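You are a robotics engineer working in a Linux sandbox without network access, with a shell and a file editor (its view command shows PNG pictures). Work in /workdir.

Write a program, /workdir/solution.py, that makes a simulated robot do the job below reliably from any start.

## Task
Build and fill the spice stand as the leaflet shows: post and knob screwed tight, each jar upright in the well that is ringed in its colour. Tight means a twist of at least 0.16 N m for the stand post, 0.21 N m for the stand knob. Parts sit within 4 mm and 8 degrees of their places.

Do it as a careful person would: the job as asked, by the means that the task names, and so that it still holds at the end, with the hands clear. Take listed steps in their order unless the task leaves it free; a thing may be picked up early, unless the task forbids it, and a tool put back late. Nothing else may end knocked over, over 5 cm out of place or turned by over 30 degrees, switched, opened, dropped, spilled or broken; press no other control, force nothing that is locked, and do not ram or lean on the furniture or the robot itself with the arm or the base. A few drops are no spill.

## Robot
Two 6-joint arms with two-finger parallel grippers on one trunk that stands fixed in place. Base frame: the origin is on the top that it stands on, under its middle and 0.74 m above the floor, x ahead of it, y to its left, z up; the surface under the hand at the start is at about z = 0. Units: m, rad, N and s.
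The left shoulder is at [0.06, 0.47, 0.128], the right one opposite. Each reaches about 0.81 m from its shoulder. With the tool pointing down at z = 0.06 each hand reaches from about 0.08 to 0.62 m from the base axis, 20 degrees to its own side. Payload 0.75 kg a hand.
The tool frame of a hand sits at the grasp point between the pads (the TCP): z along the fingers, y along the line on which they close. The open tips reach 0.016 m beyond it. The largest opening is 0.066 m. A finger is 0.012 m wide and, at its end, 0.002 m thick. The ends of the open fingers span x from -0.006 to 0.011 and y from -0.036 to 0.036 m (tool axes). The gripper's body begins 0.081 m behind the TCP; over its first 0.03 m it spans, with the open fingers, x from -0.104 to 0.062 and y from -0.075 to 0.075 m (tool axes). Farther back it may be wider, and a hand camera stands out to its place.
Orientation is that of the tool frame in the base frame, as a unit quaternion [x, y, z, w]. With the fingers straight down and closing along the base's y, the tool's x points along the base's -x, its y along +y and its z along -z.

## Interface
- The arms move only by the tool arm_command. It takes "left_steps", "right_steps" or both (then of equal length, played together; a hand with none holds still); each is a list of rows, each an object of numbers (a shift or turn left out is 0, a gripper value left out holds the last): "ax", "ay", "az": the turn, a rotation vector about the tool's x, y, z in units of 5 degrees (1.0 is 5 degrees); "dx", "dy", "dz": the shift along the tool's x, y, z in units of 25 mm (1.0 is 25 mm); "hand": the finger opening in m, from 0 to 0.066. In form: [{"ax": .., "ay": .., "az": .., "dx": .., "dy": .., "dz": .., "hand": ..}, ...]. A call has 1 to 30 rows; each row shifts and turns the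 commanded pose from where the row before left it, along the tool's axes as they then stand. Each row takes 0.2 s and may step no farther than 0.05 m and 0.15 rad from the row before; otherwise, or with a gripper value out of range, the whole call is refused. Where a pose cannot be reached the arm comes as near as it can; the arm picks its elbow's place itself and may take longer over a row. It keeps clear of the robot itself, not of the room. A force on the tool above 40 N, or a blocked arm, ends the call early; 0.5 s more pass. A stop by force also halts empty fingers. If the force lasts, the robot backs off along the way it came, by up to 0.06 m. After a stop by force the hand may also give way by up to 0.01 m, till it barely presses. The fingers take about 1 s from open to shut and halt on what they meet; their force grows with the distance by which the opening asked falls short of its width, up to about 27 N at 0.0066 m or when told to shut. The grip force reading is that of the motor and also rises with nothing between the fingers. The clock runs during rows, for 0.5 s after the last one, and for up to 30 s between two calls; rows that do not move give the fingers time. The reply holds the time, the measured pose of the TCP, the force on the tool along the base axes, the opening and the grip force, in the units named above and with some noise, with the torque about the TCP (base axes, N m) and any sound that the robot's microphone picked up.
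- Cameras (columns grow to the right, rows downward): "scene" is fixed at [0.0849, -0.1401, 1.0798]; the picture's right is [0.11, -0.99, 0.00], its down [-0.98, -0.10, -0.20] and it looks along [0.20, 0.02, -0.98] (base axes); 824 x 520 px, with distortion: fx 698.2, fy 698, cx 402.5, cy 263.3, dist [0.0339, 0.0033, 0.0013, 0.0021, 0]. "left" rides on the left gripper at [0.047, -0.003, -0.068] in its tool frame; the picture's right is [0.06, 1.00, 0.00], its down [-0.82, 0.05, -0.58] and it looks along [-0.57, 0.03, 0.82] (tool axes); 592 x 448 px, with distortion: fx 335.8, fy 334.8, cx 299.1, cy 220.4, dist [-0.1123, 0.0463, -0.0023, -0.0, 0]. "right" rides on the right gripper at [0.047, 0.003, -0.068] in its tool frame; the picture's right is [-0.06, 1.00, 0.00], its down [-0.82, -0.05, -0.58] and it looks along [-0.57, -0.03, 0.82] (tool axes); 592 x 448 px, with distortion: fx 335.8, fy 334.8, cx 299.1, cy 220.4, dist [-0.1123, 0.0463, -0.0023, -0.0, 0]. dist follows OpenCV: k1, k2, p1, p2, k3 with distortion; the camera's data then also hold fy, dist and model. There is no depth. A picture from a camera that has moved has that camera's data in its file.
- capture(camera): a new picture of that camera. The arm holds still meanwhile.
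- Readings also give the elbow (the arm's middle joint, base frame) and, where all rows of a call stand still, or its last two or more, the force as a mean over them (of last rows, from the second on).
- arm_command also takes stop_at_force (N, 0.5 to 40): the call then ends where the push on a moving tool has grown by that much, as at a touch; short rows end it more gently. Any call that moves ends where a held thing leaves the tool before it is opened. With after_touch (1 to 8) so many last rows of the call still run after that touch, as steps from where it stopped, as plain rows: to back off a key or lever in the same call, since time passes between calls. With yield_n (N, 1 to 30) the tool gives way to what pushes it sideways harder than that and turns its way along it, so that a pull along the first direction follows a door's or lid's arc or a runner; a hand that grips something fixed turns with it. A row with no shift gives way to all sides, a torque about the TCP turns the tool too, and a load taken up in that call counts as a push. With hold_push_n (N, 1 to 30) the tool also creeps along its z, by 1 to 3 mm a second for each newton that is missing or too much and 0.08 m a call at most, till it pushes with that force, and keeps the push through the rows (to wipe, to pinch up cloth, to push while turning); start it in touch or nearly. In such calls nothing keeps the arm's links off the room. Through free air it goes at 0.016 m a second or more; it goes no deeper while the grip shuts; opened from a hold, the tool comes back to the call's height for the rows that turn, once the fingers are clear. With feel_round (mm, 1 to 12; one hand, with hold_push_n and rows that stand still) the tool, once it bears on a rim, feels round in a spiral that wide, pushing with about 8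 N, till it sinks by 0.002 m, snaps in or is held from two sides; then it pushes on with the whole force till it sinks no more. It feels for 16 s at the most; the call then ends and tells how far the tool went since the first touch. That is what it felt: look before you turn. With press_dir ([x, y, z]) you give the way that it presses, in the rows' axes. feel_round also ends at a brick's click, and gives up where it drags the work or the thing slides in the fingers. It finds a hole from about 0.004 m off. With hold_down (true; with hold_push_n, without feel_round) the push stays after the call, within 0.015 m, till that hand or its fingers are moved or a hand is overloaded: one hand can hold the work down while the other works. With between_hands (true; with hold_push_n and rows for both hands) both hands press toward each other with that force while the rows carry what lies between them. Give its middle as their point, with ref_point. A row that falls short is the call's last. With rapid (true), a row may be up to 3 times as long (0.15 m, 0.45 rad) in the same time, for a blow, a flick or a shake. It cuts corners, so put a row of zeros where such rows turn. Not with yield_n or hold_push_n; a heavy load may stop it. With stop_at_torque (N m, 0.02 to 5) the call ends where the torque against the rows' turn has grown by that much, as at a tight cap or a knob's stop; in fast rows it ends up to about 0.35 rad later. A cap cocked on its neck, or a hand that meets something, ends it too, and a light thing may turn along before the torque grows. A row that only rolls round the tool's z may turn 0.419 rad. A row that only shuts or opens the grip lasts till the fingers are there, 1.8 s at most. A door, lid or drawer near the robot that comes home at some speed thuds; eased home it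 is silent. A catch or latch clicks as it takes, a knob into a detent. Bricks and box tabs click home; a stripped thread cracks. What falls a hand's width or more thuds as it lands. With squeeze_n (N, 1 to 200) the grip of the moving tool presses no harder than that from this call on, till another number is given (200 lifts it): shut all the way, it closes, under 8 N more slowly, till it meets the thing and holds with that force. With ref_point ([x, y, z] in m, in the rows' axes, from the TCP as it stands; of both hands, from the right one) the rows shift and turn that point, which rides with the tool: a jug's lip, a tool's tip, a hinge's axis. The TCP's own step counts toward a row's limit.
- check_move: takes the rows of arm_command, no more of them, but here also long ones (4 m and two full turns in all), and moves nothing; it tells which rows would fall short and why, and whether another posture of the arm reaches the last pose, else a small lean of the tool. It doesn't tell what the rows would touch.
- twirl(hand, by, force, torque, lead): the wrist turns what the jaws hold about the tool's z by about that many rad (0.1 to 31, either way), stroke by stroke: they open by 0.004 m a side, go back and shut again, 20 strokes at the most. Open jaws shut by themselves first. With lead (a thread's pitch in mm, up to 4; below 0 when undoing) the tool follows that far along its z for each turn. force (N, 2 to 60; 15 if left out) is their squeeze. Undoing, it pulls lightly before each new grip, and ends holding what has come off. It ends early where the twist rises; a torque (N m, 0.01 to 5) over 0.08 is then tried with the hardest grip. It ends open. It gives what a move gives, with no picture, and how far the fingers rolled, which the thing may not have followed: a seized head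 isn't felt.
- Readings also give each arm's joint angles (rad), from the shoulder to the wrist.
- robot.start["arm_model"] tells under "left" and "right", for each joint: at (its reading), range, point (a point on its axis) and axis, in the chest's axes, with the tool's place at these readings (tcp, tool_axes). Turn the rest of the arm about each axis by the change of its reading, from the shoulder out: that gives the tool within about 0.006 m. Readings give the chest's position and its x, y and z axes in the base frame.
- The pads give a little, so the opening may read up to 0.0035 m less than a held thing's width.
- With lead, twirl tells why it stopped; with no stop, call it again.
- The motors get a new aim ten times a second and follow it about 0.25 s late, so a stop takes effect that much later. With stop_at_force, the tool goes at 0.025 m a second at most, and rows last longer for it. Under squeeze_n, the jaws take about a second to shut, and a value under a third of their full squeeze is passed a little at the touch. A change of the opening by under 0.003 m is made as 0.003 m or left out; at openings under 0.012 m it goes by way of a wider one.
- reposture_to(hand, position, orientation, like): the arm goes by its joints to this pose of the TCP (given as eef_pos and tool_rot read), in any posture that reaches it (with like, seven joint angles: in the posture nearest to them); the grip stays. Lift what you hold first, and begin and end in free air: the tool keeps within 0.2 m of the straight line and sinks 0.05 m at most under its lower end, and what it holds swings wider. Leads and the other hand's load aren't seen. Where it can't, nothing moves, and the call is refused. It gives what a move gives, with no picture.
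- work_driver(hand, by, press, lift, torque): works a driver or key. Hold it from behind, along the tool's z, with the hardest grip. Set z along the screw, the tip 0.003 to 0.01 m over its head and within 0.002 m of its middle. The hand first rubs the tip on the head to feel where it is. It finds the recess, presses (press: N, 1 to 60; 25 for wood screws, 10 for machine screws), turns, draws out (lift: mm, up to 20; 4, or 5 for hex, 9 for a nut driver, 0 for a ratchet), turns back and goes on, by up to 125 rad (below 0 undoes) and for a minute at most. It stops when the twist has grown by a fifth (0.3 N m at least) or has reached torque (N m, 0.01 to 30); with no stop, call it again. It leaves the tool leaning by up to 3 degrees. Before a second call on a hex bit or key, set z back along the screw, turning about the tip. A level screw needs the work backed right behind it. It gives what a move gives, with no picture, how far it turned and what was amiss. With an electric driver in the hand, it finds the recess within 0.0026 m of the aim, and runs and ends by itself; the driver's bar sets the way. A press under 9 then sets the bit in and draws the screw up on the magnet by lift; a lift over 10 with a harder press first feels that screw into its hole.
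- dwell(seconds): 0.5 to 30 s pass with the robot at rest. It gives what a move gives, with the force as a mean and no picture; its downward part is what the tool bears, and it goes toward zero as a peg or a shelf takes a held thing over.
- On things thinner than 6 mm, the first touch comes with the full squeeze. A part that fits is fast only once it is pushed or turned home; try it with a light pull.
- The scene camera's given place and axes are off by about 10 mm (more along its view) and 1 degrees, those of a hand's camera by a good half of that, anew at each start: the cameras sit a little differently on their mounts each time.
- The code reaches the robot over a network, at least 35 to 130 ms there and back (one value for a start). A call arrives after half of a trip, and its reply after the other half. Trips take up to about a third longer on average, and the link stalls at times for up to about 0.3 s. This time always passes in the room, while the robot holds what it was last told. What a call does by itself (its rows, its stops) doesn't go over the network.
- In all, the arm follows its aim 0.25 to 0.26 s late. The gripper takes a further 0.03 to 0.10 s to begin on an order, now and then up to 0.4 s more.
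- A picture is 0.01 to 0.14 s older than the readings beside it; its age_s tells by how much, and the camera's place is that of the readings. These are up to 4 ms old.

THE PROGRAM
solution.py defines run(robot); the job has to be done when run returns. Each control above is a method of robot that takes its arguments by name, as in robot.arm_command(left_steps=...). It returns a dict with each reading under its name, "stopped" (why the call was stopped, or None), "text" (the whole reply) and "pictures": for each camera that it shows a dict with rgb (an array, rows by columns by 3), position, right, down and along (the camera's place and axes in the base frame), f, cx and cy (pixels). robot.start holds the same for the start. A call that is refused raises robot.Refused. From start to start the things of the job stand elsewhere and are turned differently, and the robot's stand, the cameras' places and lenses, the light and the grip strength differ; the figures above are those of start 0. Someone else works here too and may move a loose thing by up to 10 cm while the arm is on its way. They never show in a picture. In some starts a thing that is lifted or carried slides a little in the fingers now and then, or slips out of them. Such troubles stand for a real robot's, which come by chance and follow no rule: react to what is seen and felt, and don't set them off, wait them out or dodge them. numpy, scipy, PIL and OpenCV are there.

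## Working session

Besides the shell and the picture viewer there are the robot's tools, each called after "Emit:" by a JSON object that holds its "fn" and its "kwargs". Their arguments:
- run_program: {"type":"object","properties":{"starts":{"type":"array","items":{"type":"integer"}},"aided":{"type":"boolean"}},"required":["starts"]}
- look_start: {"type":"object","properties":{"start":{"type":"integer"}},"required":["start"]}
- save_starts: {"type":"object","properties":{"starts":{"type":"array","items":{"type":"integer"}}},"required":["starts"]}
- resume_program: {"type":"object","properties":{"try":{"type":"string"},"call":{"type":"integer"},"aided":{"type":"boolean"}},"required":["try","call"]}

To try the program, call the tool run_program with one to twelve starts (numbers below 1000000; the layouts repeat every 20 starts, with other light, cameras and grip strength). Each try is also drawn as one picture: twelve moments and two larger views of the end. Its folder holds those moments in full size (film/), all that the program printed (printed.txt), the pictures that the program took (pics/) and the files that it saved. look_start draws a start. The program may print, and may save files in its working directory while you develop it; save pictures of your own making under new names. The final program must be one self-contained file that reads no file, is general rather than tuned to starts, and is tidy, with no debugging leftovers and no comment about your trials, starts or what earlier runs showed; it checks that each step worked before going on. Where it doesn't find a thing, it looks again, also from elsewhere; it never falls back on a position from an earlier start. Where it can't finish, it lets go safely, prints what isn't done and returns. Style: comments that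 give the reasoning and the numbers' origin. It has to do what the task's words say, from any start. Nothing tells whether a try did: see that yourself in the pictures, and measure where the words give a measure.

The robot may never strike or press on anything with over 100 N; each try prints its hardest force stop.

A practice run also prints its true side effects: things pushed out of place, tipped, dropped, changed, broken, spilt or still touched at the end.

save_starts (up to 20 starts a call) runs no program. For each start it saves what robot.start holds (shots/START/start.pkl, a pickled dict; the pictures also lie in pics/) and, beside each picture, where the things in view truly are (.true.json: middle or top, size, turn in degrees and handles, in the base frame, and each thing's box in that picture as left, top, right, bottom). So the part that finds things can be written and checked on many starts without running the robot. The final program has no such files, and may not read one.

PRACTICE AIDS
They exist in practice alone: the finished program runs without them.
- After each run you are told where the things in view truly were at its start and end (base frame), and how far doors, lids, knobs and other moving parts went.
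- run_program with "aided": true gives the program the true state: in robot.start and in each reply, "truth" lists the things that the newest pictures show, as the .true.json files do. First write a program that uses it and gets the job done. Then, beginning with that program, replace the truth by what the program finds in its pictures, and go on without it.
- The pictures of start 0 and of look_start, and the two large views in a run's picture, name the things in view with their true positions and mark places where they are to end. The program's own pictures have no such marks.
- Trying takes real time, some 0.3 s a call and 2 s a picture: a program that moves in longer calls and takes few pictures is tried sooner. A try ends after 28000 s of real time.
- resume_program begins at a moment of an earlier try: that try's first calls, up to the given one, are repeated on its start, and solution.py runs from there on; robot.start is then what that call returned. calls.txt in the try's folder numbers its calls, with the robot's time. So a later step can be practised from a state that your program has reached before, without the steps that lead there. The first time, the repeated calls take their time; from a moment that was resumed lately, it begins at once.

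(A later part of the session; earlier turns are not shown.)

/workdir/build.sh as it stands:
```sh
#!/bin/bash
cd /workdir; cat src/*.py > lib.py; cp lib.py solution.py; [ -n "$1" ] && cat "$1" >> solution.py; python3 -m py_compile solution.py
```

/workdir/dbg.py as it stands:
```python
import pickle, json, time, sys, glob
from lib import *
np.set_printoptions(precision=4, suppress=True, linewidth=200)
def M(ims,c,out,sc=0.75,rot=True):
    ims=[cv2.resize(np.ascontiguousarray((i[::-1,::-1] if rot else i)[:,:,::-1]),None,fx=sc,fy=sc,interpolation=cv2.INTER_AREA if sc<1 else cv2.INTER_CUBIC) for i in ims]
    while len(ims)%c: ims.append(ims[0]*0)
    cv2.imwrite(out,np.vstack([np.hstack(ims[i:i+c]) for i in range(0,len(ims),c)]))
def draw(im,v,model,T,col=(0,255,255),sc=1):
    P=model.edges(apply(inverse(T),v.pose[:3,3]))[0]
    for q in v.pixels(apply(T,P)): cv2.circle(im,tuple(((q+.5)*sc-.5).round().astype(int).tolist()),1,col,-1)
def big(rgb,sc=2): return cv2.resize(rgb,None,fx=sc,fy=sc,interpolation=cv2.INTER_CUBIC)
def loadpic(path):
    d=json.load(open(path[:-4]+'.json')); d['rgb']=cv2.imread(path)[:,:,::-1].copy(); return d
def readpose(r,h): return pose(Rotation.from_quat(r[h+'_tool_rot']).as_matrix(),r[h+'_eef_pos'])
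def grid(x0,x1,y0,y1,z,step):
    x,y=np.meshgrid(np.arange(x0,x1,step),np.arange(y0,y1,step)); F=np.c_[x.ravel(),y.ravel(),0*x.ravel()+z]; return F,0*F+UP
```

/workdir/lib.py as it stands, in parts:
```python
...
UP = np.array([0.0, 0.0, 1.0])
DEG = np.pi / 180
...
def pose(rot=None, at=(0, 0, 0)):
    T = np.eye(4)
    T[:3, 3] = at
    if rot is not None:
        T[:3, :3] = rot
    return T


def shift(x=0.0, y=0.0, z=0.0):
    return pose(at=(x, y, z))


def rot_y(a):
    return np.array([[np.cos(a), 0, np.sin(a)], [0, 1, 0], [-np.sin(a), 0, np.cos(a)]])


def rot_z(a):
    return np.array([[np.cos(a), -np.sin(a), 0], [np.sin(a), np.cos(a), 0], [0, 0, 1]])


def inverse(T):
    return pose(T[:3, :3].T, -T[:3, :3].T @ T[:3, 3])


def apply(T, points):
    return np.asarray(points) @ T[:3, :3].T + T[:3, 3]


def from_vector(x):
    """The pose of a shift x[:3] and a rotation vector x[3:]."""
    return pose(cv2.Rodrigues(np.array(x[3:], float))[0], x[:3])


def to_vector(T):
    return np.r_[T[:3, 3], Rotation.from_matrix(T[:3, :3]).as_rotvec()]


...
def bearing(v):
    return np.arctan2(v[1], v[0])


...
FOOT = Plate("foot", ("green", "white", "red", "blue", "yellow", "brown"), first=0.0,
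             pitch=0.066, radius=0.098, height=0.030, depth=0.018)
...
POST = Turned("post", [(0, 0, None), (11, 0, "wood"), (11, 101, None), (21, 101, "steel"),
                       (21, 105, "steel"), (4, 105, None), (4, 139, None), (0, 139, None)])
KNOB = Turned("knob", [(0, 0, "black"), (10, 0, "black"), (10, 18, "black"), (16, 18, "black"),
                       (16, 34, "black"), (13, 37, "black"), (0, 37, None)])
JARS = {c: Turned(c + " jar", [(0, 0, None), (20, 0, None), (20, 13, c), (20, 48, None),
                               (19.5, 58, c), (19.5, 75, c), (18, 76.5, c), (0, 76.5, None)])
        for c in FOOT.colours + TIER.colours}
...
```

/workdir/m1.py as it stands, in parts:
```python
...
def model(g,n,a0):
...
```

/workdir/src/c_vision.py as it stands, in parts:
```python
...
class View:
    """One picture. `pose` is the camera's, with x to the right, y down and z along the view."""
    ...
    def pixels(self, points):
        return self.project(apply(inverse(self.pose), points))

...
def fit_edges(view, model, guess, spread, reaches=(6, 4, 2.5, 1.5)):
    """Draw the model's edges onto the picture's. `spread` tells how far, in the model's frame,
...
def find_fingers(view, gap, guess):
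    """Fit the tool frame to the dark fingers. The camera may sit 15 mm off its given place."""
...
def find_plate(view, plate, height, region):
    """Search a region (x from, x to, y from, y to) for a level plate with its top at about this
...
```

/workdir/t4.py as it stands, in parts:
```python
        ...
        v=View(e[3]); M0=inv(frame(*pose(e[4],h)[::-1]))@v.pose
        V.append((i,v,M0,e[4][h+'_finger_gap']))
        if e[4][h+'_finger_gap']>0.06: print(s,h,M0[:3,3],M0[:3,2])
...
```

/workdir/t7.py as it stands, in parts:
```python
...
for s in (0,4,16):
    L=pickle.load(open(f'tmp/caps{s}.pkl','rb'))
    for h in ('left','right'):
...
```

```bash
cd /workdir && time python3 t3.py; ls runs/005_start4; sed -n 1,80p runs/005_start4/printed.txt | cut -c1-200 | head -60
```

```text
0 right 21 offs rms [0.47 0.38 0.44] [0.19 0.19 0.06] cam [-4.5 -3.   4.1] [0.2 0.2 0. ] off [-1.5  0.3 -0.5  2.1  2.5 -1.5] k [-0.  0. -0.  0.] b [-0.  0.  0.]
0 right 21 +sag rms [0.37 0.27 0.29] [0.13 0.17 0.06] cam [-4.7 -2.4  3.4] [ 0.3  0.2 -0. ] off [-1.5  1.2  0.4  2.   2.4 -1.6] k [-0.09 -0.31 -0.89  0.21] b [-0.  0.  0.]
0 right 21 +back rms [0.39 0.23 0.28] [0.13 0.17 0.05] cam [-4.7 -2.5  3.4] [ 0.2  0.2 -0. ] off [-1.5  1.   0.4  2.   2.4 -1.6] k [-0.09 -0.34 -0.78 -0.15] b [-0.02  0.05  0.18]
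0 left 11 offs rms [0.28 0.25 0.36] [0.06 0.06 0.04] cam [-5.6 -3.1 -3.5] [-0.9  0.  -0.2] off [-0.5 -0.1 -0.2 -0.2 -1.6 -1.8] k [ 0. -0. -0. -0.] b [-0. -0. -0.]
0 left 11 +sag rms [0.26 0.21 0.24] [0.05 0.09 0.03] cam [-5.7 -3.7 -2.2] [-0.7  0.  -0.2] off [-0.4 -0.6  0.3 -0.2 -1.8 -1.8] k [ 0.03 -0.06 -0.19  0.38] b [-0. -0. -0.]
0 left 11 +back rms [0.26 0.21 0.24] [0.05 0.09 0.03] cam [-5.7 -3.9 -2.3] [-0.6  0.  -0.2] off [-0.4 -0.5  0.2 -0.1 -1.7 -1.8] k [ 0.03 -0.06 -0.05  0.45] b [-0.06 -0.18 -0.01]
4 right 21 offs rms [0.21 0.24 0.28] [0.04 0.05 0.03] cam [-2.7 -2.2 13.2] [-0.1  0.   0.1] off [ 0.5 -0.3  0.1 -0.6 -1.   0.4] k [ 0. -0.  0. -0.] b [ 0. -0.  0.]
4 right 21 +sag rms [0.18 0.19 0.16] [0.06 0.06 0.03] cam [-2.7 -2.1 13.1] [-0.1  0.1  0.1] off [ 0.6 -0.5  0.5 -0.6 -1.1  0.4] k [ 0.02 -0.09  0.05 -0.21] b [ 0. -0.  0.]
4 right 21 +back rms [0.18 0.19 0.16] [0.06 0.06 0.03] cam [-2.7 -2.1 13.1] [-0.1  0.1  0.1] off [ 0.6 -0.4  0.5 -0.6 -1.1  0.4] k [ 0.02 -0.09  0.04 -0.2 ] b [ 0.   -0.    0.03]
4 left 11 offs rms [0.41 0.34 0.82] [0.1  0.1  0.07] cam [ 0.4 -6.9  1.5] [-0.1  0.1  0.3] off [ 0.1 -0.1 -0.3 -2.4 -1.8  1.3] k [ 0. -0.  0. -0.] b [-0. -0.  0.]
4 left 11 +sag rms [0.41 0.33 0.4 ] [0.09 0.13 0.05] cam [ 0.6 -6.6  2.4] [-0.1  0.1  0.3] off [ 0.  -0.7  2.1 -2.3 -2.1  1.3] k [ 0.04 -0.5   0.21  0.62] b [-0. -0.  0.]
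4 left 11 +back rms [0.39 0.33 0.4 ] [0.09 0.13 0.05] cam [ 0.6 -6.7  2.3] [0.  0.1 0.3] off [ 0.  -0.7  1.9 -2.3 -1.9  1.3] k [ 0.04 -0.52  0.34  0.66] b [-0.05 -0.21  0.01]
16 right 22 offs rms [0.19 0.24 0.5 ] [0.13 0.14 0.05] cam [ 1.4  4.9 -8.3] [-0.6  0.   0.1] off [ 0.8 -0.  -0.2 -0.5 -1.6  0.6] k [ 0. -0.  0. -0.] b [-0. -0.  0.]
16 right 22 +sag rms [0.23 0.27 0.31] [0.13 0.16 0.05] cam [ 1.4  4.6 -7.8] [-0.6  0.   0.1] off [ 0.8 -0.4  1.2 -0.5 -1.6  0.7] k [ 0.03 -0.31  0.24  0.49] b [-0. -0.  0.]
16 right 22 +back rms [0.22 0.28 0.31] [0.13 0.16 0.05] cam [ 1.4  4.6 -7.8] [-0.6  0.   0.1] off [ 0.8 -0.4  1.1 -0.5 -1.6  0.7] k [ 0.03 -0.31  0.42  0.59] b [-0.03 -0.02  0.02]
16 left 12 offs rms [0.13 0.16 0.21] [0.06 0.05 0.04] cam [ 1.3  2.2 -4.7] [-0.   0.1  0.3] off [ 0.2  0.1  0.  -0.   0.7  1.6] k [-0.  0. -0.  0.] b [-0.  0.  0.]
16 left 12 +sag rms [0.13 0.14 0.11] [0.05 0.04 0.04] cam [ 1.3  2.2 -5.1] [-0.   0.1  0.3] off [ 0.2  0.4 -0.1 -0.   0.7  1.6] k [-0.02 -0.01 -0.1  -0.14] b [-0.  0.  0.]
16 left 12 +back rms [0.14 0.13 0.11] [0.06 0.04 0.03] cam [ 1.3  2.2 -5.1] [-0.   0.1  0.3] off [ 0.2  0.3 -0.1 -0.   0.7  1.6] k [-0.02 -0.01 -0.05 -0.15] b [-0.02  0.06  0.01]
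9 right 22 offs rms [0.56 0.49 0.8 ] [0.06 0.08 0.05] cam [ 5.3  0.4 -6.8] [-0.4 -0.1 -0.2] off [ 0.6 -0.5  0.5  0.9 -3.  -0.5] k [ 0. -0.  0. -0.] b [ 0. -0.  0.]
9 right 22 +sag rms [0.57 0.45 0.46] [0.14 0.14 0.04] cam [ 5.4  0.4 -6.9] [-0.4 -0.1 -0.2] off [ 0.6 -1.2  1.1  0.9 -3.1 -0.4] k [ 0.08 -0.09  0.35  0.04] b [ 0. -0.  0.]
9 right 22 +back rms [0.57 0.43 0.47] [0.14 0.14 0.05] cam [ 5.4  0.3 -6.8] [-0.4 -0.1 -0.2] off [ 0.6 -1.1  1.   0.9 -3.  -0.4] k [ 0.08 -0.08  0.36  0.29] b [-0.   -0.03  0.2 ]
9 left 11 offs rms [0.23 0.22 0.35] [0.1  0.05 0.03] cam [4.9 9.9 8.2] [0.6 0.3 0.4] off [ 1.2  0.4 -0.4 -0.7  3.6  1.5] k [-0.  0. -0.  0.] b [-0.  0.  0.]
9 left 11 +sag rms [0.2  0.16 0.23] [0.05 0.04 0.04] cam [ 5.1 10.   6. ] [0.5 0.3 0.4] off [ 1.1  1.3 -0.2 -0.7  3.7  1.5] k [-0.05 -0.18 -0.46 -0.03] b [-0.  0.  0.]
9 left 11 +back rms [0.2  0.17 0.23] [0.05 0.04 0.04] cam [5.1 9.9 6. ] [0.5 0.3 0.4] off [ 1.1  1.1 -0.2 -0.7  3.3  1.5] k [-0.05 -0.17 -0.41 -0.03] b [-0.01  0.37  0.  ]
[[ 0.    4.52  3.96  0.17  0.29  0.  ]
 [ 0.    8.32  3.88  0.1   0.21  0.  ]
 [ 0.    7.07  3.88 -0.08  0.22  0.  ]
 [ 0.    3.15  3.99  0.05  0.33  0.  ]]
calls.txt
film
film.png
log.pkl
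pics
printed.txt
solution.py
right 0 [  2.   5.  -5. -12.  12.   7.] [-3.6, -3.7, -0.4] [-0.09, 0.1, -0.02]
right 10 [13. 14. -5. -9. 19.  7.] [-2.3, -2.6, -0.2] [0.08, -0.09, 0.0]
right 20 [21. 24.  0.  2. 27. 14.] [-0.1, 1.1, 2.6] [0.09, -0.14, 0.01]
right 30 [30. 34. 13. 14. 38. 30.] [0.7, -0.4, 1.6] [0.1, -0.07, 0.03]
right 26 [30. 36. 20. 14. 31. 30.] [2.4, 3.1, 3.3] [-0.1, 0.1, -0.01]
right 22 [28. 36. 20. 12. 29. 28.] [-0.5, -1.7, -0.4] [-0.07, 0.13, 0.01]
right 18 [25. 36. 14.  7. 29. 27.] [-3.9, -4.6, -3.4] [-0.02, 0.07, -0.03]
right 14 [20. 36. 13.  3. 24. 21.] [-1.7, -2.1, -2.6] [-0.1, 0.15, 0.0]
right 10 [16. 36.  6.  2. 22. 18.] [-0.7, -1.7, -0.9] [-0.11, 0.13, 0.02]
right 6 [11. 36.  6.  0. 12. 13.] [2.2, 2.0, -0.3] [-0.15, 0.09, 0.01]
right 2 [  9.  36.   6. -10.   5.  13.] [4.1, 5.5, 0.9] [-0.06, 0.13, -0.02]
right -2 [  2.  36.  -3. -10.   7.   4.] [2.2, 3.0, -0.6] [-0.05, 0.11, -0.03]
right -6 [  2.  33.  -3. -16.  -2.  -0.] [4.6, 6.8, 1.4] [-0.07, 0.12, -0.03]
right -10 [ -3.  31. -15. -24.  -2.  -3.] [1.4, 2.8, -1.1] [-0.06, 0.07, -0.01]
right -14 [-10.  31. -19. -23.  -4.  -8.] [2.1, 4.1, -1.6] [-0.09, 0.07, -0.03]
right -18 [-12.  24. -19. -28.  -9. -10.] [2.8, 3.6, 0.1] [-0.04, 0.07, -0.02]
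right -22 [-14.  22. -27. -30. -11. -14.] [-0.4, 0.4, -2.6] [0.02, 0.06, -0.02]
right -26 [-21.  20. -33. -33. -13. -19.] [0.1, 0.7, -2.3] [0.01, 0.04, -0.02]
right -30 [-26.  17. -40. -37. -14. -22.] [1.4, 2.3, -0.9] [-0.05, 0.13, -0.04]
right -34 [-28.  14. -43. -47. -18. -31.] [0.4, 0.3, -2.6] [-0.07, 0.06, 0.01]
right -38 [-31.   7. -43. -49. -23. -33.] [2.5, 4.2, -0.8] [-0.09, 0.13, -0.03]
right -38 [-33.   5. -45. -49. -23. -33.] [1.7, 4.1, 0.7] [-0.05, 0.12, -0.02]
right -38 [-33.   5. -45. -49. -23. -33.] [2.2, 4.0, -0.3] [-0.13, 0.15, -0.05]
right -30 [-28.   5. -40. -49. -27. -29.] [5.4, 7.9, 2.8] [-0.06, -0.01, -0.01]
right -22 [-21.   3. -22. -35. -23. -22.] [5.4, 7.1, 3.4] [0.11, -0.1, 0.01]
right -14 [-12.   3. -15. -28. -16. -14.] [2.6, 2.9, 1.0] [0.09, -0.12, 0.04]
right -6 [ -5.   3. -15. -23.   0. -10.] [-0.4, 0.1, -0.3] [0.09, -0.12, -0.02]
right 2 [  4.   3. -10. -16.   7.  -1.] [0.8, 0.7, 2.0] [0.05, -0.11, -0.02]
right 10 [11. 14. -1. -5. 17.  7.] [-1.7, -4.2, -1.3] [0.09, -0.11, 0.01]
right 18 [20. 17.  7.  2. 20. 14.] [-0.5, -0.8, 1.6] [0.06, -0.13, -0.01]
right 26 [25. 24. 20. 12. 27. 20.] [1.3, 0.2, 2.2] [0.01, -0.04, 0.03]
right 34 [34. 31. 28. 16. 34. 32.] [-0.1, 0.1, 2.3] [0.09, -0.11, 0.04]
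right 34 [35. 31. 28. 19. 34. 35.] [0.1, -0.6, 0.7] [0.11, -0.12, -0.02]
right 34 [35. 33. 30. 19. 34. 35.] [0.2, -0.9, 1.5] [0.09, -0.1, 0.02]
right 0 [ 2. 33.  6. -7. 10.  2.] [-0.2, -0.4, -3.2] [-0.12, 0.12, -0.02]
right -40 [-33.  -7. -29. -49. -32. -29.] [-0.5, 0.3, -2.5] [-0.06, 0.12, -0.04]
right 0 [  2.  -9.  -1. -19.   3.  -0.] [0.5, 1.3, 1.8] [0.03, -0.09, 0.01]
right 40 [41. 33. 37. 23. 41. 42.] [0.8, 1.1, 1.6] [0.03, -0.08, 0.08]
dwell [41. 36. 39. 28. 43. 42.]
right 0 [ 13.  27. -11.  -5.  -2.  10.] [6.2, 3.1, 2.4] [0.01, 0.07, -0.01]
right 10 [13. 27. -1.  3.  5. 10.] [5.2, 1.2, 1.1] [0.02, -0.15, 0.0]
right 20 [18. 27. 12. 12. 19. 13.] [2.1, 1.5, 1.6] [0.01, -0.18, 0.01]
right 30 [32. 27. 26. 19. 26. 29.] [2.2, 0.9, 1.8] [0.0, -0.14, 0.0]
right 26 [29. 27. 27. 23. 28. 27.] [0.3, 0.3, 0.1] [0.04, -0.04, -0.03]
right 22 [24. 27. 27. 19. 22. 24.] [0.5, 1.8, 0.5] [0.0, 0.14, -0.02]
right 18 [20. 27. 24. 16. 21. 22.] [-2.1, -0.4, -3.0] [0.05, 0.01, -0.06]
right 14 [17. 27. 22. 12. 17. 18.] [0.8, 1.5, -0.8] [-0.02, 0.16, -0.01]
right 10 [13. 25. 17. 10. 15. 17.] [-0.7, 1.1, -2.4] [0.01, 0.08, -0.02]
right 6 [13. 25. 13.  2. 12. 11.] [0.2, 0.5, -2.0] [-0.01, 0.11, -0.01]
right 2 [ 8. 20. 10.  0.  7.  8.] [0.2, -0.5, -2.8] [-0.02, 0.17, -0.03]
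right -2 [ 4. 18.  3. -7.  7.  4.] [0.4, -0.2, -2.4] [0.0, 0.14, 0.0]
right -6 [-3. 11.  3. -7.  0. -3.] [0.3, 0.6, -3.2] [-0.03, 0.12, -0.03]
right -10 [ -4.   9.  -4. -14.  -4.  -4.] [2.0, 1.1, -2.1] [-0.03, 0.16, -0.04]
right -14 [ -4.   8.  -9. -21.  -7.  -4.] [0.8, 1.0, -3.8] [0.0, 0.07, 0.01]
right -18 [-13.   2. -15. -21. -13. -11.] [0.6, 0.3, -3.1] [-0.01, 0.13, -0.02]
right -22 [-17.   1. -20. -26. -14. -13.] [0.0, -0.5, -2.8] [0.05, 0.2, -0.04]
right -26 [-29.  -5. -23. -26. -16. -32.] [0.8, 1.8, -2.1] [-0.05, 0.14, -0.04]
right -30 [-29. -12. -25. -35. -21. -32.] [1.1, 0.5, -2.6] [-0.04, 0.14, -0.01]
right -34 [-34. -13. -27. -35. -30. -38.] [1.1, 0.1, -3.3] [-0.05, 0.12, -0.01]
right -38 [-36. -15. -36. -40. -30. -38.] [0.4, 0.0, -2.9] [0.03, 0.11, 0.02]
real	0m10.630s
user	0m10.538s
sys	0m0.136s
```

```bash
cd /workdir && python3 -c "
import pickle
d=pickle.load(open('shots/0/start.pkl','rb'))
import json
for h in ('left','right'): print(json.dumps(d['arm_model'][h])[:1500])
print([k for k in d]); print(d['text'][:1500])
"
cat > src/d_linkage.py <<'EOF'
# ---------------------------------------------------------------------------------------------
# The arms' geometry

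class Linkage:
    """One arm's six joints: waist, shoulder, elbow, forearm roll, wrist pitch and wrist roll.
    The lengths and ranges are those of the robot's arm model."""
    UPPER, CRANK, FORE, HAND = 0.3, 0.05955, 0.3, 0.1997
    LOW = np.array([-2.9, -1.7, 0.0, -2.9, 0.25, -2.95])
    HIGH = np.array([2.9, 1.2, 2.9, 2.9, 2.15, 2.95])

    def __init__(self, shoulder):
        self.shoulder = np.array(shoulder)
        self.offsets, self.sag = np.zeros(6), np.zeros(6)

    def links(self, q):
        """For rows of joint angles: the elbows, the wrists, and the axes of forearm and tool."""
        upper = Rotation.from_euler("ZY", q[:, :2])
        fore = upper * Rotation.from_euler("YZ", q[:, 2:4])
        tool = fore * Rotation.from_euler("YZ", q[:, 4:])
        elbow = self.shoulder + upper.as_matrix() @ (self.CRANK, 0, self.UPPER)
        fore = fore.as_matrix()
        return elbow, elbow + self.FORE * fore[:, :, 2], fore, tool.as_matrix()

    def tool(self, q):
        _, wrist, _, axes = self.links(q[None])
        return pose(axes[0], wrist[0] + self.HAND * axes[0, :, 2])

    def joints(self, T):
        """The joint angles, elbow up, for a tool pose; stretched out where it is too far."""
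        wrist = T[:3, 3] - self.HAND * T[:3, 2] - self.shoulder
        far, upper = np.linalg.norm(wrist), np.hypot(self.UPPER, self.CRANK)
        crank = np.arctan2(self.CRANK, self.UPPER)
        bend = np.arccos(np.clip((far ** 2 - upper ** 2 - self.FORE ** 2)
                                 / (2 * upper * self.FORE), -1, 1))
        stoop = np.arccos(wrist[2] / far) - np.arctan2(self.FORE * np.sin(bend),
                                                       upper + self.FORE * np.cos(bend))
        M = (rot_z(bearing(wrist)) @ rot_y(stoop + bend)).T @ T[:3, :3]
        return np.array([bearing(wrist), stoop - crank, bend + crank, np.arctan2(M[1, 2], M[0, 2]),
                         np.arccos(np.clip(M[2, 2], -1, 1)), np.arctan2(M[2, 1], -M[2, 0])])

    def error(self, q):
        """How far the joints truly are from these readings: each by a fixed offset, and by a
        sag that grows with the lever of the hand's weight about it."""
        elbow, wrist, fore, tool = (a[0] for a in self.links(q[None]))
        weight = wrist + 0.45 * self.HAND * tool[:, 2]
        level = rot_z(q[0])[:, 1]
        axes = np.array([UP, level, level, fore[:, 2], fore[:, 1], tool[:, 2]])
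        levers = weight - np.array([self.shoulder, self.shoulder, elbow, wrist, wrist, wrist])
        return self.offsets + self.sag * (np.cross(levers, -UP) * axes).sum(axis=1)

    def true(self, reading):
        return reading + self.error(reading)

    def reading(self, q):
        return q - self.error(q - self.error(q))


def calibrate(linkage, mount, sightings, foot, foot_spread):
    """Set the linkage's errors from sightings of the foot: (joint readings, fit in the camera's
    frame). `mount` is the camera's pose on the tool as fitted to the fingers. Gives the better
    mount and foot pose, and how far each sighting is from agreeing with the others."""
    # Offsets reach 4 degrees, sag 1 degree; the fingers fix the mount to 0.3 mm and 0.3 degrees.
    spread = np.r_[[0.01] * 3, [0.03] * 3, 1e-6, 0.03, 0.05, 0.15, 0.15, 1e-6,
                   [0.0004] * 3, [0.005] * 3,
                   foot_spread, foot_spread, 0.0002, 1e-6, 1e-6, 3 * foot_spread]
    # The model explains a sighting to about 0.5 mm and 0.15 degrees.
    scatter = np.diag(np.square([0.0005] * 3 + [0.0025] * 3))
    weights = [np.linalg.inv(np.linalg.cholesky(f.covariance + scatter)) for _, f in sightings]

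    def misses(x):
        linkage.offsets, linkage.sag, on_tool, moved = np.split(x * spread, 4)
        to_foot, camera = inverse(foot @ from_vector(moved)), from_vector(on_tool) @ mount
        return np.array([w @ to_vector(to_foot @ linkage.tool(linkage.true(q)) @ camera @ f.pose)
                         for w, (q, f) in zip(weights, sightings)])

    x = least_squares(lambda x: np.r_[misses(x).ravel(), x], np.zeros(24), ftol=1e-4).x
    on_tool, moved = np.split(x * spread, 4)[2:]
    return (from_vector(on_tool) @ mount, foot @ from_vector(moved),
            np.linalg.norm(misses(x), axis=1))


EOF
./build.sh
cat > t8.py <<'EOF'
from dbg import *
MOUNT={'left':from_vector([0.0470,-0.0028,-0.0691,-0.4903,-0.4617,1.4594]),'right':from_vector([0.0471,0.0028,-0.0679,-0.4692,-0.4980,1.5742])}
out={}
for s in (0,4,16,9):
    L=pickle.load(open(f'tmp/caps{s}.pkl','rb'))
    for h in ('right','left'):
        t=time.time()
        lk=Linkage((0.06,0.47 if h=='left' else -0.47,0.128))
        C=[c for c in L if c[1]==h and c[2]=='foot']
        V=[View(c[3]) for c in C]
        mv=View(C[0][3]); mv.rgb=np.mean([v.rgb for v in V],0); mv.pose=MOUNT[h]
        f=find_fingers(mv,0.066,np.eye(4)); mount=inverse(f.pose)@MOUNT[h]
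        tr=C[0][5]['foot']; foot=pose(rot_z(tr['yaw']*DEG),tr['centre'][:2]+[0.030])
        S=[]
        for v in V:
            T=v.pose@inverse(MOUNT[h]); q=lk.joints(T); v.pose=T@mount
            ft=find_plate(v,FOOT,0.03,(foot[0,3]-.17,foot[0,3]+.17,foot[1,3]-.17,foot[1,3]+.17))
            if ft.hits>120: ft.pose=inverse(v.pose)@ft.pose; S.append((q,ft))
        t1=time.time()
        m2,foot2,miss=calibrate(lk,mount,S,foot,0.0005)
        print(s,h,len(V),[x[1].hits for x in S],'\n  ',f.hits,(to_vector(m2@inverse(mount))*1000).round(1),(lk.offsets/DEG).round(1),lk.sag.round(3),miss.round(1),round(t1-t,1),round(time.time()-t1,1))
        for c in L:
            if c[1]==h:
                v=View(c[3]); q=lk.joints(v.pose@inverse(MOUNT[h])); T=lk.tool(lk.true(q))
                out[s,[id(x) for x in L].index(id(c))]=dict(h=h,tag=c[2],pic=c[3],tool=T,cam=T@m2,truth=c[5],gap=c[4][h+'_finger_gap'])
pickle.dump(out,open('tmp/views.pkl','wb'))
EOF
python3 t8.py
```

```text
{"at": [0.64071, 0.15778, 0.0, 1.39923, -0.00122, 1.59715, 0.63966], "range": [[-3.05433, 3.05433], [-1.81514, 1.22173], [0.0, 0.0], [0.03491, 3.10669], [-3.05433, 3.05433], [-1.8326, 2.19911], [-3.05433, 3.05433]], "point": [[0.06, 0.47, -0.048], [0.06, 0.47, 0.0], [0.06, 0.47, 0.0], [0.1449, 0.4067, 0.287], [0.3052, 0.2871, 0.2897], [0.3854, 0.2273, 0.2911], [0.3844, 0.2282, 0.1864]], "axis": [[0.0, 0.0, -1.0], [0.5978, 0.8016, 0.0], [0.0, 0.0, 0.0], [0.5978, 0.8016, 0.0], [-0.8016, 0.5978, -0.0138], [0.5978, 0.8016, 0.0012], [0.0093, -0.0085, 0.9999]], "slides": [false, false, false, false, false, false, false], "tcp": [0.3836, 0.229, 0.0914], "tool_axes": [[-1.0, 0.0003, 0.0085], [0.0004, 1.0, 0.0085], [-0.0085, 0.0085, -0.9999]]}
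{"at": [0.95574, 0.57142, 0.0, 0.76725, 0.00017, 1.81863, 0.95574], "range": [[-3.05433, 3.05433], [-1.81514, 1.22173], [0.0, 0.0], [0.03491, 3.10669], [-3.05433, 3.05433], [-1.8326, 2.19911], [-3.05433, 3.05433]], "point": [[0.06, -0.47, -0.048], [0.06, -0.47, 0.0], [0.06, -0.47, 0.0], [0.1825, -0.2966, 0.2202], [0.2948, -0.1376, 0.2662], [0.351, -0.0581, 0.2892], [0.35, -0.0594, 0.1845]], "axis": [[0.0, 0.0, 1.0], [-0.8168, 0.577, 0.0], [0.0, 0.0, 0.0], [-0.8168, 0.577, 0.0], [0.5615, 0.7949, 0.23], [-0.8168, 0.5769, 0.0002], [-0.0092, -0.0127, -0.9999]], "slides": [false, false, false, false, false, false, false], "tcp": [0.3492, -0.0606, 0.0895], "tool_axes": [[-1.0, 0.0007, 0.0084], [0.0006, 0.9999, -0.0127], [-0.0084, -0.0127, -0.9999]]}
['stopped', 'text', 'time_s', 'left_eef_pos', 'left_tool_rot', 'left_contact_force', 'left_ft_torque', 'left_finger_gap', 'left_grasp_force', 'left_joint angles', 'left_elbow', 'right_eef_pos', 'right_tool_rot', 'right_contact_force', 'right_ft_torque', 'right_finger_gap', 'right_grasp_force', 'right_joint angles', 'right_elbow', 'chest position', 'chest axes', 'pictures', 'arm_model']
time_s: 0.0
left_eef_pos: [0.3836, 0.229, 0.2196]
left_tool_rot: [0.0, 1.0, 0.004, -0.004]
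left_contact_force: [0.4, 0.3, -0.6]
left_ft_torque: [-0.02, -0.05, -0.01]
left_finger_gap: 0.066
left_grasp_force: 0.0
left_joint angles: [0.641, 0.157, 0.0, 1.4, -0.002, 1.597, 0.639]
left_elbow: [0.1452, 0.4069, 0.4147]
right_eef_pos: [0.3491, -0.0611, 0.2174]
right_tool_rot: [0.001, 1.0, -0.006, -0.004]
right_contact_force: [0.6, 0.6, -0.3]
right_ft_torque: [0.04, 0.01, 0.03]
right_finger_gap: 0.066
right_grasp_force: 0.0
right_joint angles: [0.956, 0.571, 0.0, 0.768, 0.0, 1.819, 0.956]
right_elbow: [0.182, -0.2969, 0.3481]
chest position: [0.0001, 0.0, 0.1281]
chest axes: [[1.0, -0.0004, 0.0], [0.0004, 1.0, 0.0], [0.0, 0.0, 1.0]]
0 right 22 [288, 282, 264, 273, 234, 245, 288, 279, 248, 180, 276, 268, 272, 288, 278, 288, 261, 253, 279, 241, 263, 270] 
   93 [-0.5 -0.4 -0.1 -2.5  2.7 -1.1] [-1.4  1.  -0.1  2.   2.4 -2.2] [ 0.    -0.027 -0.024 -0.123  0.004  0.   ] [1.1 1.9 1.1 1.4 1.7 0.5 1.2 1.2 1.7 2.9 0.9 1.2 1.  1.2 0.8 1.3 1.6 1.1 1.3 2.1 1.8 2.1] 1.6 0.5
0 left 12 [259, 267, 288, 230, 256, 243, 245, 231, 284, 207, 285, 287] 
   98 [ 0.2 -0.6  0.1  0.9 -5.  -0.8] [-0.5 -0.5  0.2 -0.1 -1.5 -1.7] [ 0.     0.007 -0.001  0.043 -0.055 -0.   ] [1.3 1.4 0.9 2.3 1.1 1.2 1.2 1.2 0.7 1.2 1.3 0.7] 0.8 0.3
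4 right 22 [282, 284, 245, 270, 206, 231, 236, 288, 255, 272, 279, 208, 244, 263, 279, 288, 275, 279, 269, 278, 257, 224] 
   87 [-0.4 -0.1  0.4 -4.   1.7  0.1] [ 0.6 -0.3  0.3 -0.6 -1.1  0.3] [-0.     0.004 -0.005 -0.016 -0.077 -0.   ] [0.5 0.9 0.7 0.8 0.9 0.7 0.5 1.1 0.9 0.6 0.6 0.8 0.5 0.8 0.7 0.7 0.7 0.7 0.7 0.7 0.3 0.8] 1.7 0.5
4 left 12 [288, 234, 280, 268, 252, 244, 253, 249, 276, 286, 287, 195] 
   94 [ 0.5 -0.6 -0.   0.7 -1.6  0.5] [ 0.  -0.8  0.6 -2.3 -1.8  1.1] [ 0.     0.013 -0.022  0.084 -0.046  0.   ] [1.2 3.4 1.4 1.4 1.6 1.8 1.5 1.7 2.2 1.7 1.1 1.4] 0.9 0.3
16 right 22 [269, 272, 232, 246, 255, 264, 217, 239, 220, 231, 246, 252, 273, 269, 256, 264, 254, 219, 272, 267, 244, 248] 
   100 [-0.1  0.2  0.1 -1.9 -1.4  0.2] [ 0.8 -0.4  0.2 -0.5 -1.7  0.4] [ 0.     0.01  -0.008  0.005 -0.031 -0.   ] [0.7 0.5 0.8 0.6 0.9 0.6 1.2 0.9 1.4 0.8 0.9 0.8 1.  0.6 0.7 1.  0.8 1.2 0.4 2.  0.7 1.4] 1.7 0.5
16 left 12 [232, 273, 249, 272, 257, 257, 234, 252, 245, 281, 238, 201] 
   100 [-0.4  0.1 -0.1  0.5  1.1  0.8] [ 0.3  0.4 -0.1 -0.   0.8  1.7] [ 0.    -0.006 -0.005 -0.039  0.028  0.   ] [0.7 0.9 0.7 0.4 0.4 0.5 0.8 0.4 0.5 0.6 0.5 0.7] 0.8 0.2
9 right 22 [288, 288, 269, 288, 251, 263, 281, 268, 236, 224, 251, 246, 244, 288, 278, 276, 278, 216, 269, 261, 277, 276] 
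   99 [ 0.3  0.3  0.1 -1.8 -1.1 -0.1] [ 0.5 -1.3  0.7  0.9 -3.  -0.1] [ 0.     0.03  -0.002  0.04  -0.067 -0.   ] [0.9 1.7 1.6 0.9 1.7 0.9 1.7 1.5 1.4 1.8 1.4 2.  1.2 1.3 1.1 1.  1.2 1.1 0.9 1.7 1.8 1.7] 1.6 0.6
9 left 12 [261, 269, 288, 235, 270, 271, 259, 255, 287, 201, 280, 283] 
   92 [-0.6  0.4  0.1  0.7  9.5  1. ] [ 1.2  1.3 -0.4 -0.7  3.5  2.1] [-0.    -0.014 -0.031 -0.199  0.068 -0.   ] [0.6 1.  1.6 0.9 0.9 0.7 0.7 1.3 0.9 0.7 0.3 0.5] 0.8 0.3
```

```bash
cd /workdir && cat > t9.py <<'EOF'
from dbg import *
D=pickle.load(open('tmp/views.pkl','rb'))
def crop(o,model,T,sc=3,half=None,fit=True):
    v=View(o['pic']); v.pose=o['cam']
    if fit:
        f=fit_edges(v,model,T,[.002,.002,.001,.003,.003,1e-6],(8,5,3,1.5)); print(model.name,f.hits,round(f.share,2),(to_vector(inverse(T)@f.pose)*1000).round(1)); T=f.pose
    im=big(o['pic']['rgb'],sc); im=np.clip(im*1.5,0,255).astype(np.uint8); draw(im,v,model,T,sc=sc)
    c=v.pixels(apply(T,[0,0,model.height/2]))*sc; half=300
    im=cv2.copyMakeBorder(im,600,600,600,600,0); x,y=(c+600).astype(int)
    return im[y-half:y+half,x-225:x+225]
def T_of(o,n): t=o['truth'][n]; return shift(*t['centre'][:2],0.004)
if __name__=='__main__':
  ims=[]
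  for s,i,n,m in ((0,46,'orange',JARS['orange']),(4,53,'brown',JARS['brown']),(16,49,'black',JARS['black']),(16,45,'orange',JARS['orange']),(4,55,'post',POST),(16,56,'post',POST),(4,60,'knob',KNOB),(16,59,'knob',KNOB)):
    o=D[s,i]; ims.append(crop(o,m,T_of(o,n)))
  M(ims,4,'tmp/a.png',1)
EOF
python3 t9.py
```

```text
orange jar 50 0.39 [ 0.5  0.1 -0.6  0.1 -0.1  0. ]
brown jar 0 0.0 [0. 0. 0. 0. 0. 0.]
black jar 74 0.58 [-0.5 -0.4  1.8 -0.4  0.2 -0. ]
orange jar 57 0.48 [-0.8 -0.   1.1 -0.2 -0.6 -0. ]
post 67 0.93 [ 1.8  1.   2.1 -0.1  0.3  0. ]
post 0 0.0 [0. 0. 0. 0. 0. 0.]
knob 50 0.55 [-0.2  0.3  1.8  0.1 -0.   0. ]
knob 0 0.0 [0. 0. 0. 0. 0. 0.]Traceback (most recent call last):
  File "/workdir/t9.py", line 16, in <module>
    M(ims,4,'tmp/a.png',1)
    ~^^^^^^^^^^^^^^^^^^^^^
  File "/workdir/dbg.py", line 5, in M
    ims=[cv2.resize(np.ascontiguousarray((i[::-1,::-1] if rot else i)[:,:,::-1]),None,fx=sc,fy=sc,interpolation=cv2.INTER_AREA if sc<1 else cv2.INTER_CUBIC) for i in ims]
         ~~~~~~~~~~^^^^^^^^^^^^^^^^^^^^^^^^^^^^^^^^^^^^^^^^^^^^^^^^^^^^^^^^^^^^^^^^^^^^^^^^^^^^^^^^^^^^^^^^^^^^^^^^^^^^^^^^^^^^^^^^^^^^^^^^^^^^^^^^^^^^^^^^^
cv2.error: OpenCV(4.12.0) /io/opencv/modules/imgproc/src/resize.cpp:4208: error: (-215:Assertion failed) !ssize.empty() in function 'resize'
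```

View /workdir/tmp/a.png

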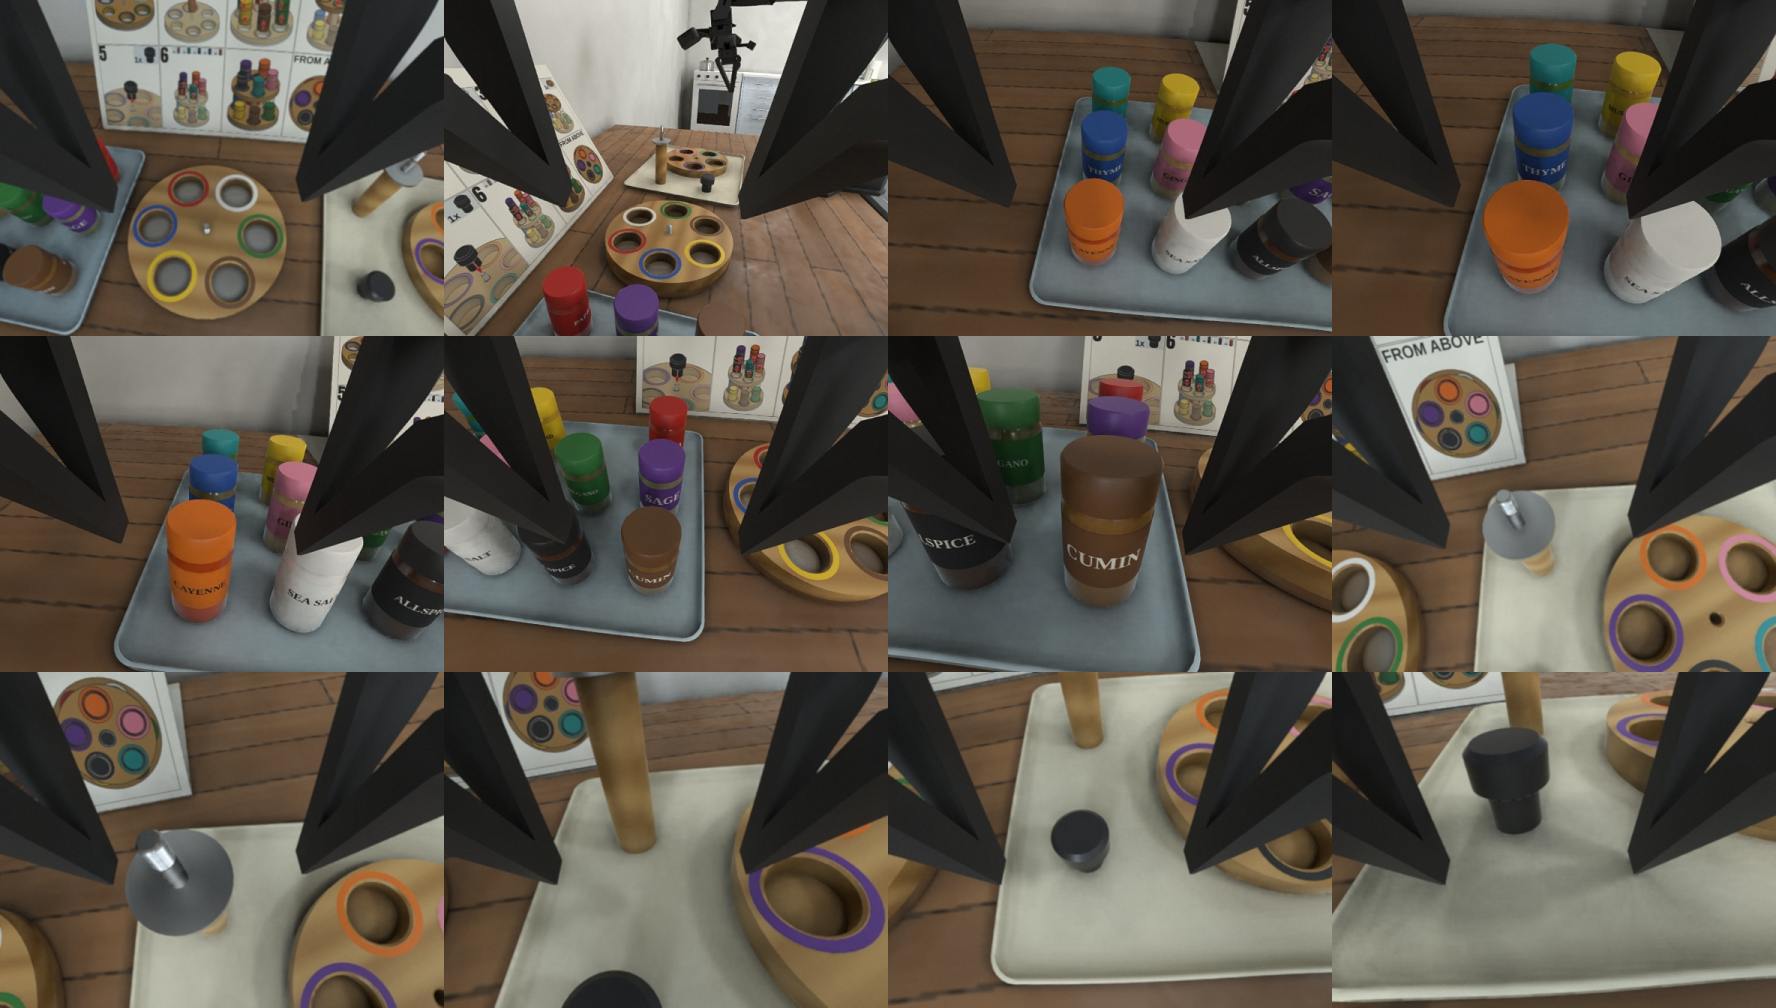

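```bash
cd /workdir && cat > t10.py <<'EOF'
from t9 import *
def near(n,m):
    R=[]
    for k,o in D.items():
        if k[0]==9 and o['h']=='left': continue
        v=View(o['pic']); v.pose=o['cam']; T=T_of(o,n); c=apply(T,[0,0,m.height/2]); p=v.pixels(c)
        if abs(p[0]-296)<110 and 30<p[1]<400: R.append((round(np.linalg.norm(c-v.pose[:3,3]),3),k))
    return sorted(R)
if __name__=='__main__':
  ims=[]
  for n,m,c in (('orange',JARS['orange'],1),('brown',JARS['brown'],1),('black',JARS['black'],2),('post',POST,2),('knob',KNOB,2)):
    R=near(n,m); print(n,R[:8])
    for _,k in R[:c]: ims.append(crop(D[k],m,T_of(D[k],n)))
  M(ims,4,'tmp/a.png',1)
EOF
python3 t10.py
```

```text
orange [(np.float64(0.136), (4, 45)), (np.float64(0.144), (4, 46)), (np.float64(0.153), (0, 45)), (np.float64(0.156), (16, 45)), (np.float64(0.167), (0, 46)), (np.float64(0.174), (16, 46)), (np.float64(0.18), (4, 44)), (np.float64(0.201), (0, 44))]
orange jar 44 0.66 [ 3.  -3.7  1.4 -0.2  0.3 -0. ]
brown [(np.float64(0.119), (0, 53)), (np.float64(0.143), (4, 51)), (np.float64(0.154), (4, 52)), (np.float64(0.154), (16, 51)), (np.float64(0.158), (0, 51)), (np.float64(0.159), (0, 52)), (np.float64(0.166), (16, 52)), (np.float64(0.189), (4, 50))]
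brown jar 47 0.37 [-0.1  0.6 -2.   0.3 -0.7 -0. ]
black [(np.float64(0.14), (4, 48)), (np.float64(0.151), (4, 49)), (np.float64(0.154), (0, 48)), (np.float64(0.155), (16, 48)), (np.float64(0.165), (0, 49)), (np.float64(0.17), (16, 49)), (np.float64(0.184), (4, 47)), (np.float64(0.199), (0, 47))]
black jar 79 0.66 [ 2.7 -1.3  2.  -0.5  0.1 -0. ]
black jar 47 0.37 [ 0.8  0.5 -1.4 -0.3 -0.2  0. ]
post [(np.float64(0.101), (16, 57)), (np.float64(0.108), (4, 56)), (np.float64(0.11), (16, 59)), (np.float64(0.112), (4, 55)), (np.float64(0.118), (4, 57)), (np.float64(0.123), (16, 56)), (np.float64(0.13), (0, 56)), (np.float64(0.133), (0, 55))]
post 27 0.18 [-1.1  0.7  3.8 -2.9 -0.2  0. ]
post 63 0.37 [-1.   0.2  2.1 -4.3  3.5  0. ]
knob [(np.float64(0.083), (16, 60)), (np.float64(0.093), (4, 59)), (np.float64(0.095), (4, 60)), (np.float64(0.108), (0, 59)), (np.float64(0.11), (0, 60)), (np.float64(0.113), (9, 59)), (np.float64(0.124), (9, 60)), (np.float64(0.133), (4, 58))]
knob 38 0.68 [3.4 1.4 1.  0.  0.2 0. ]
knob 54 0.9 [ 2.5  0.3  1.2  0.  -0.2  0. ]
```

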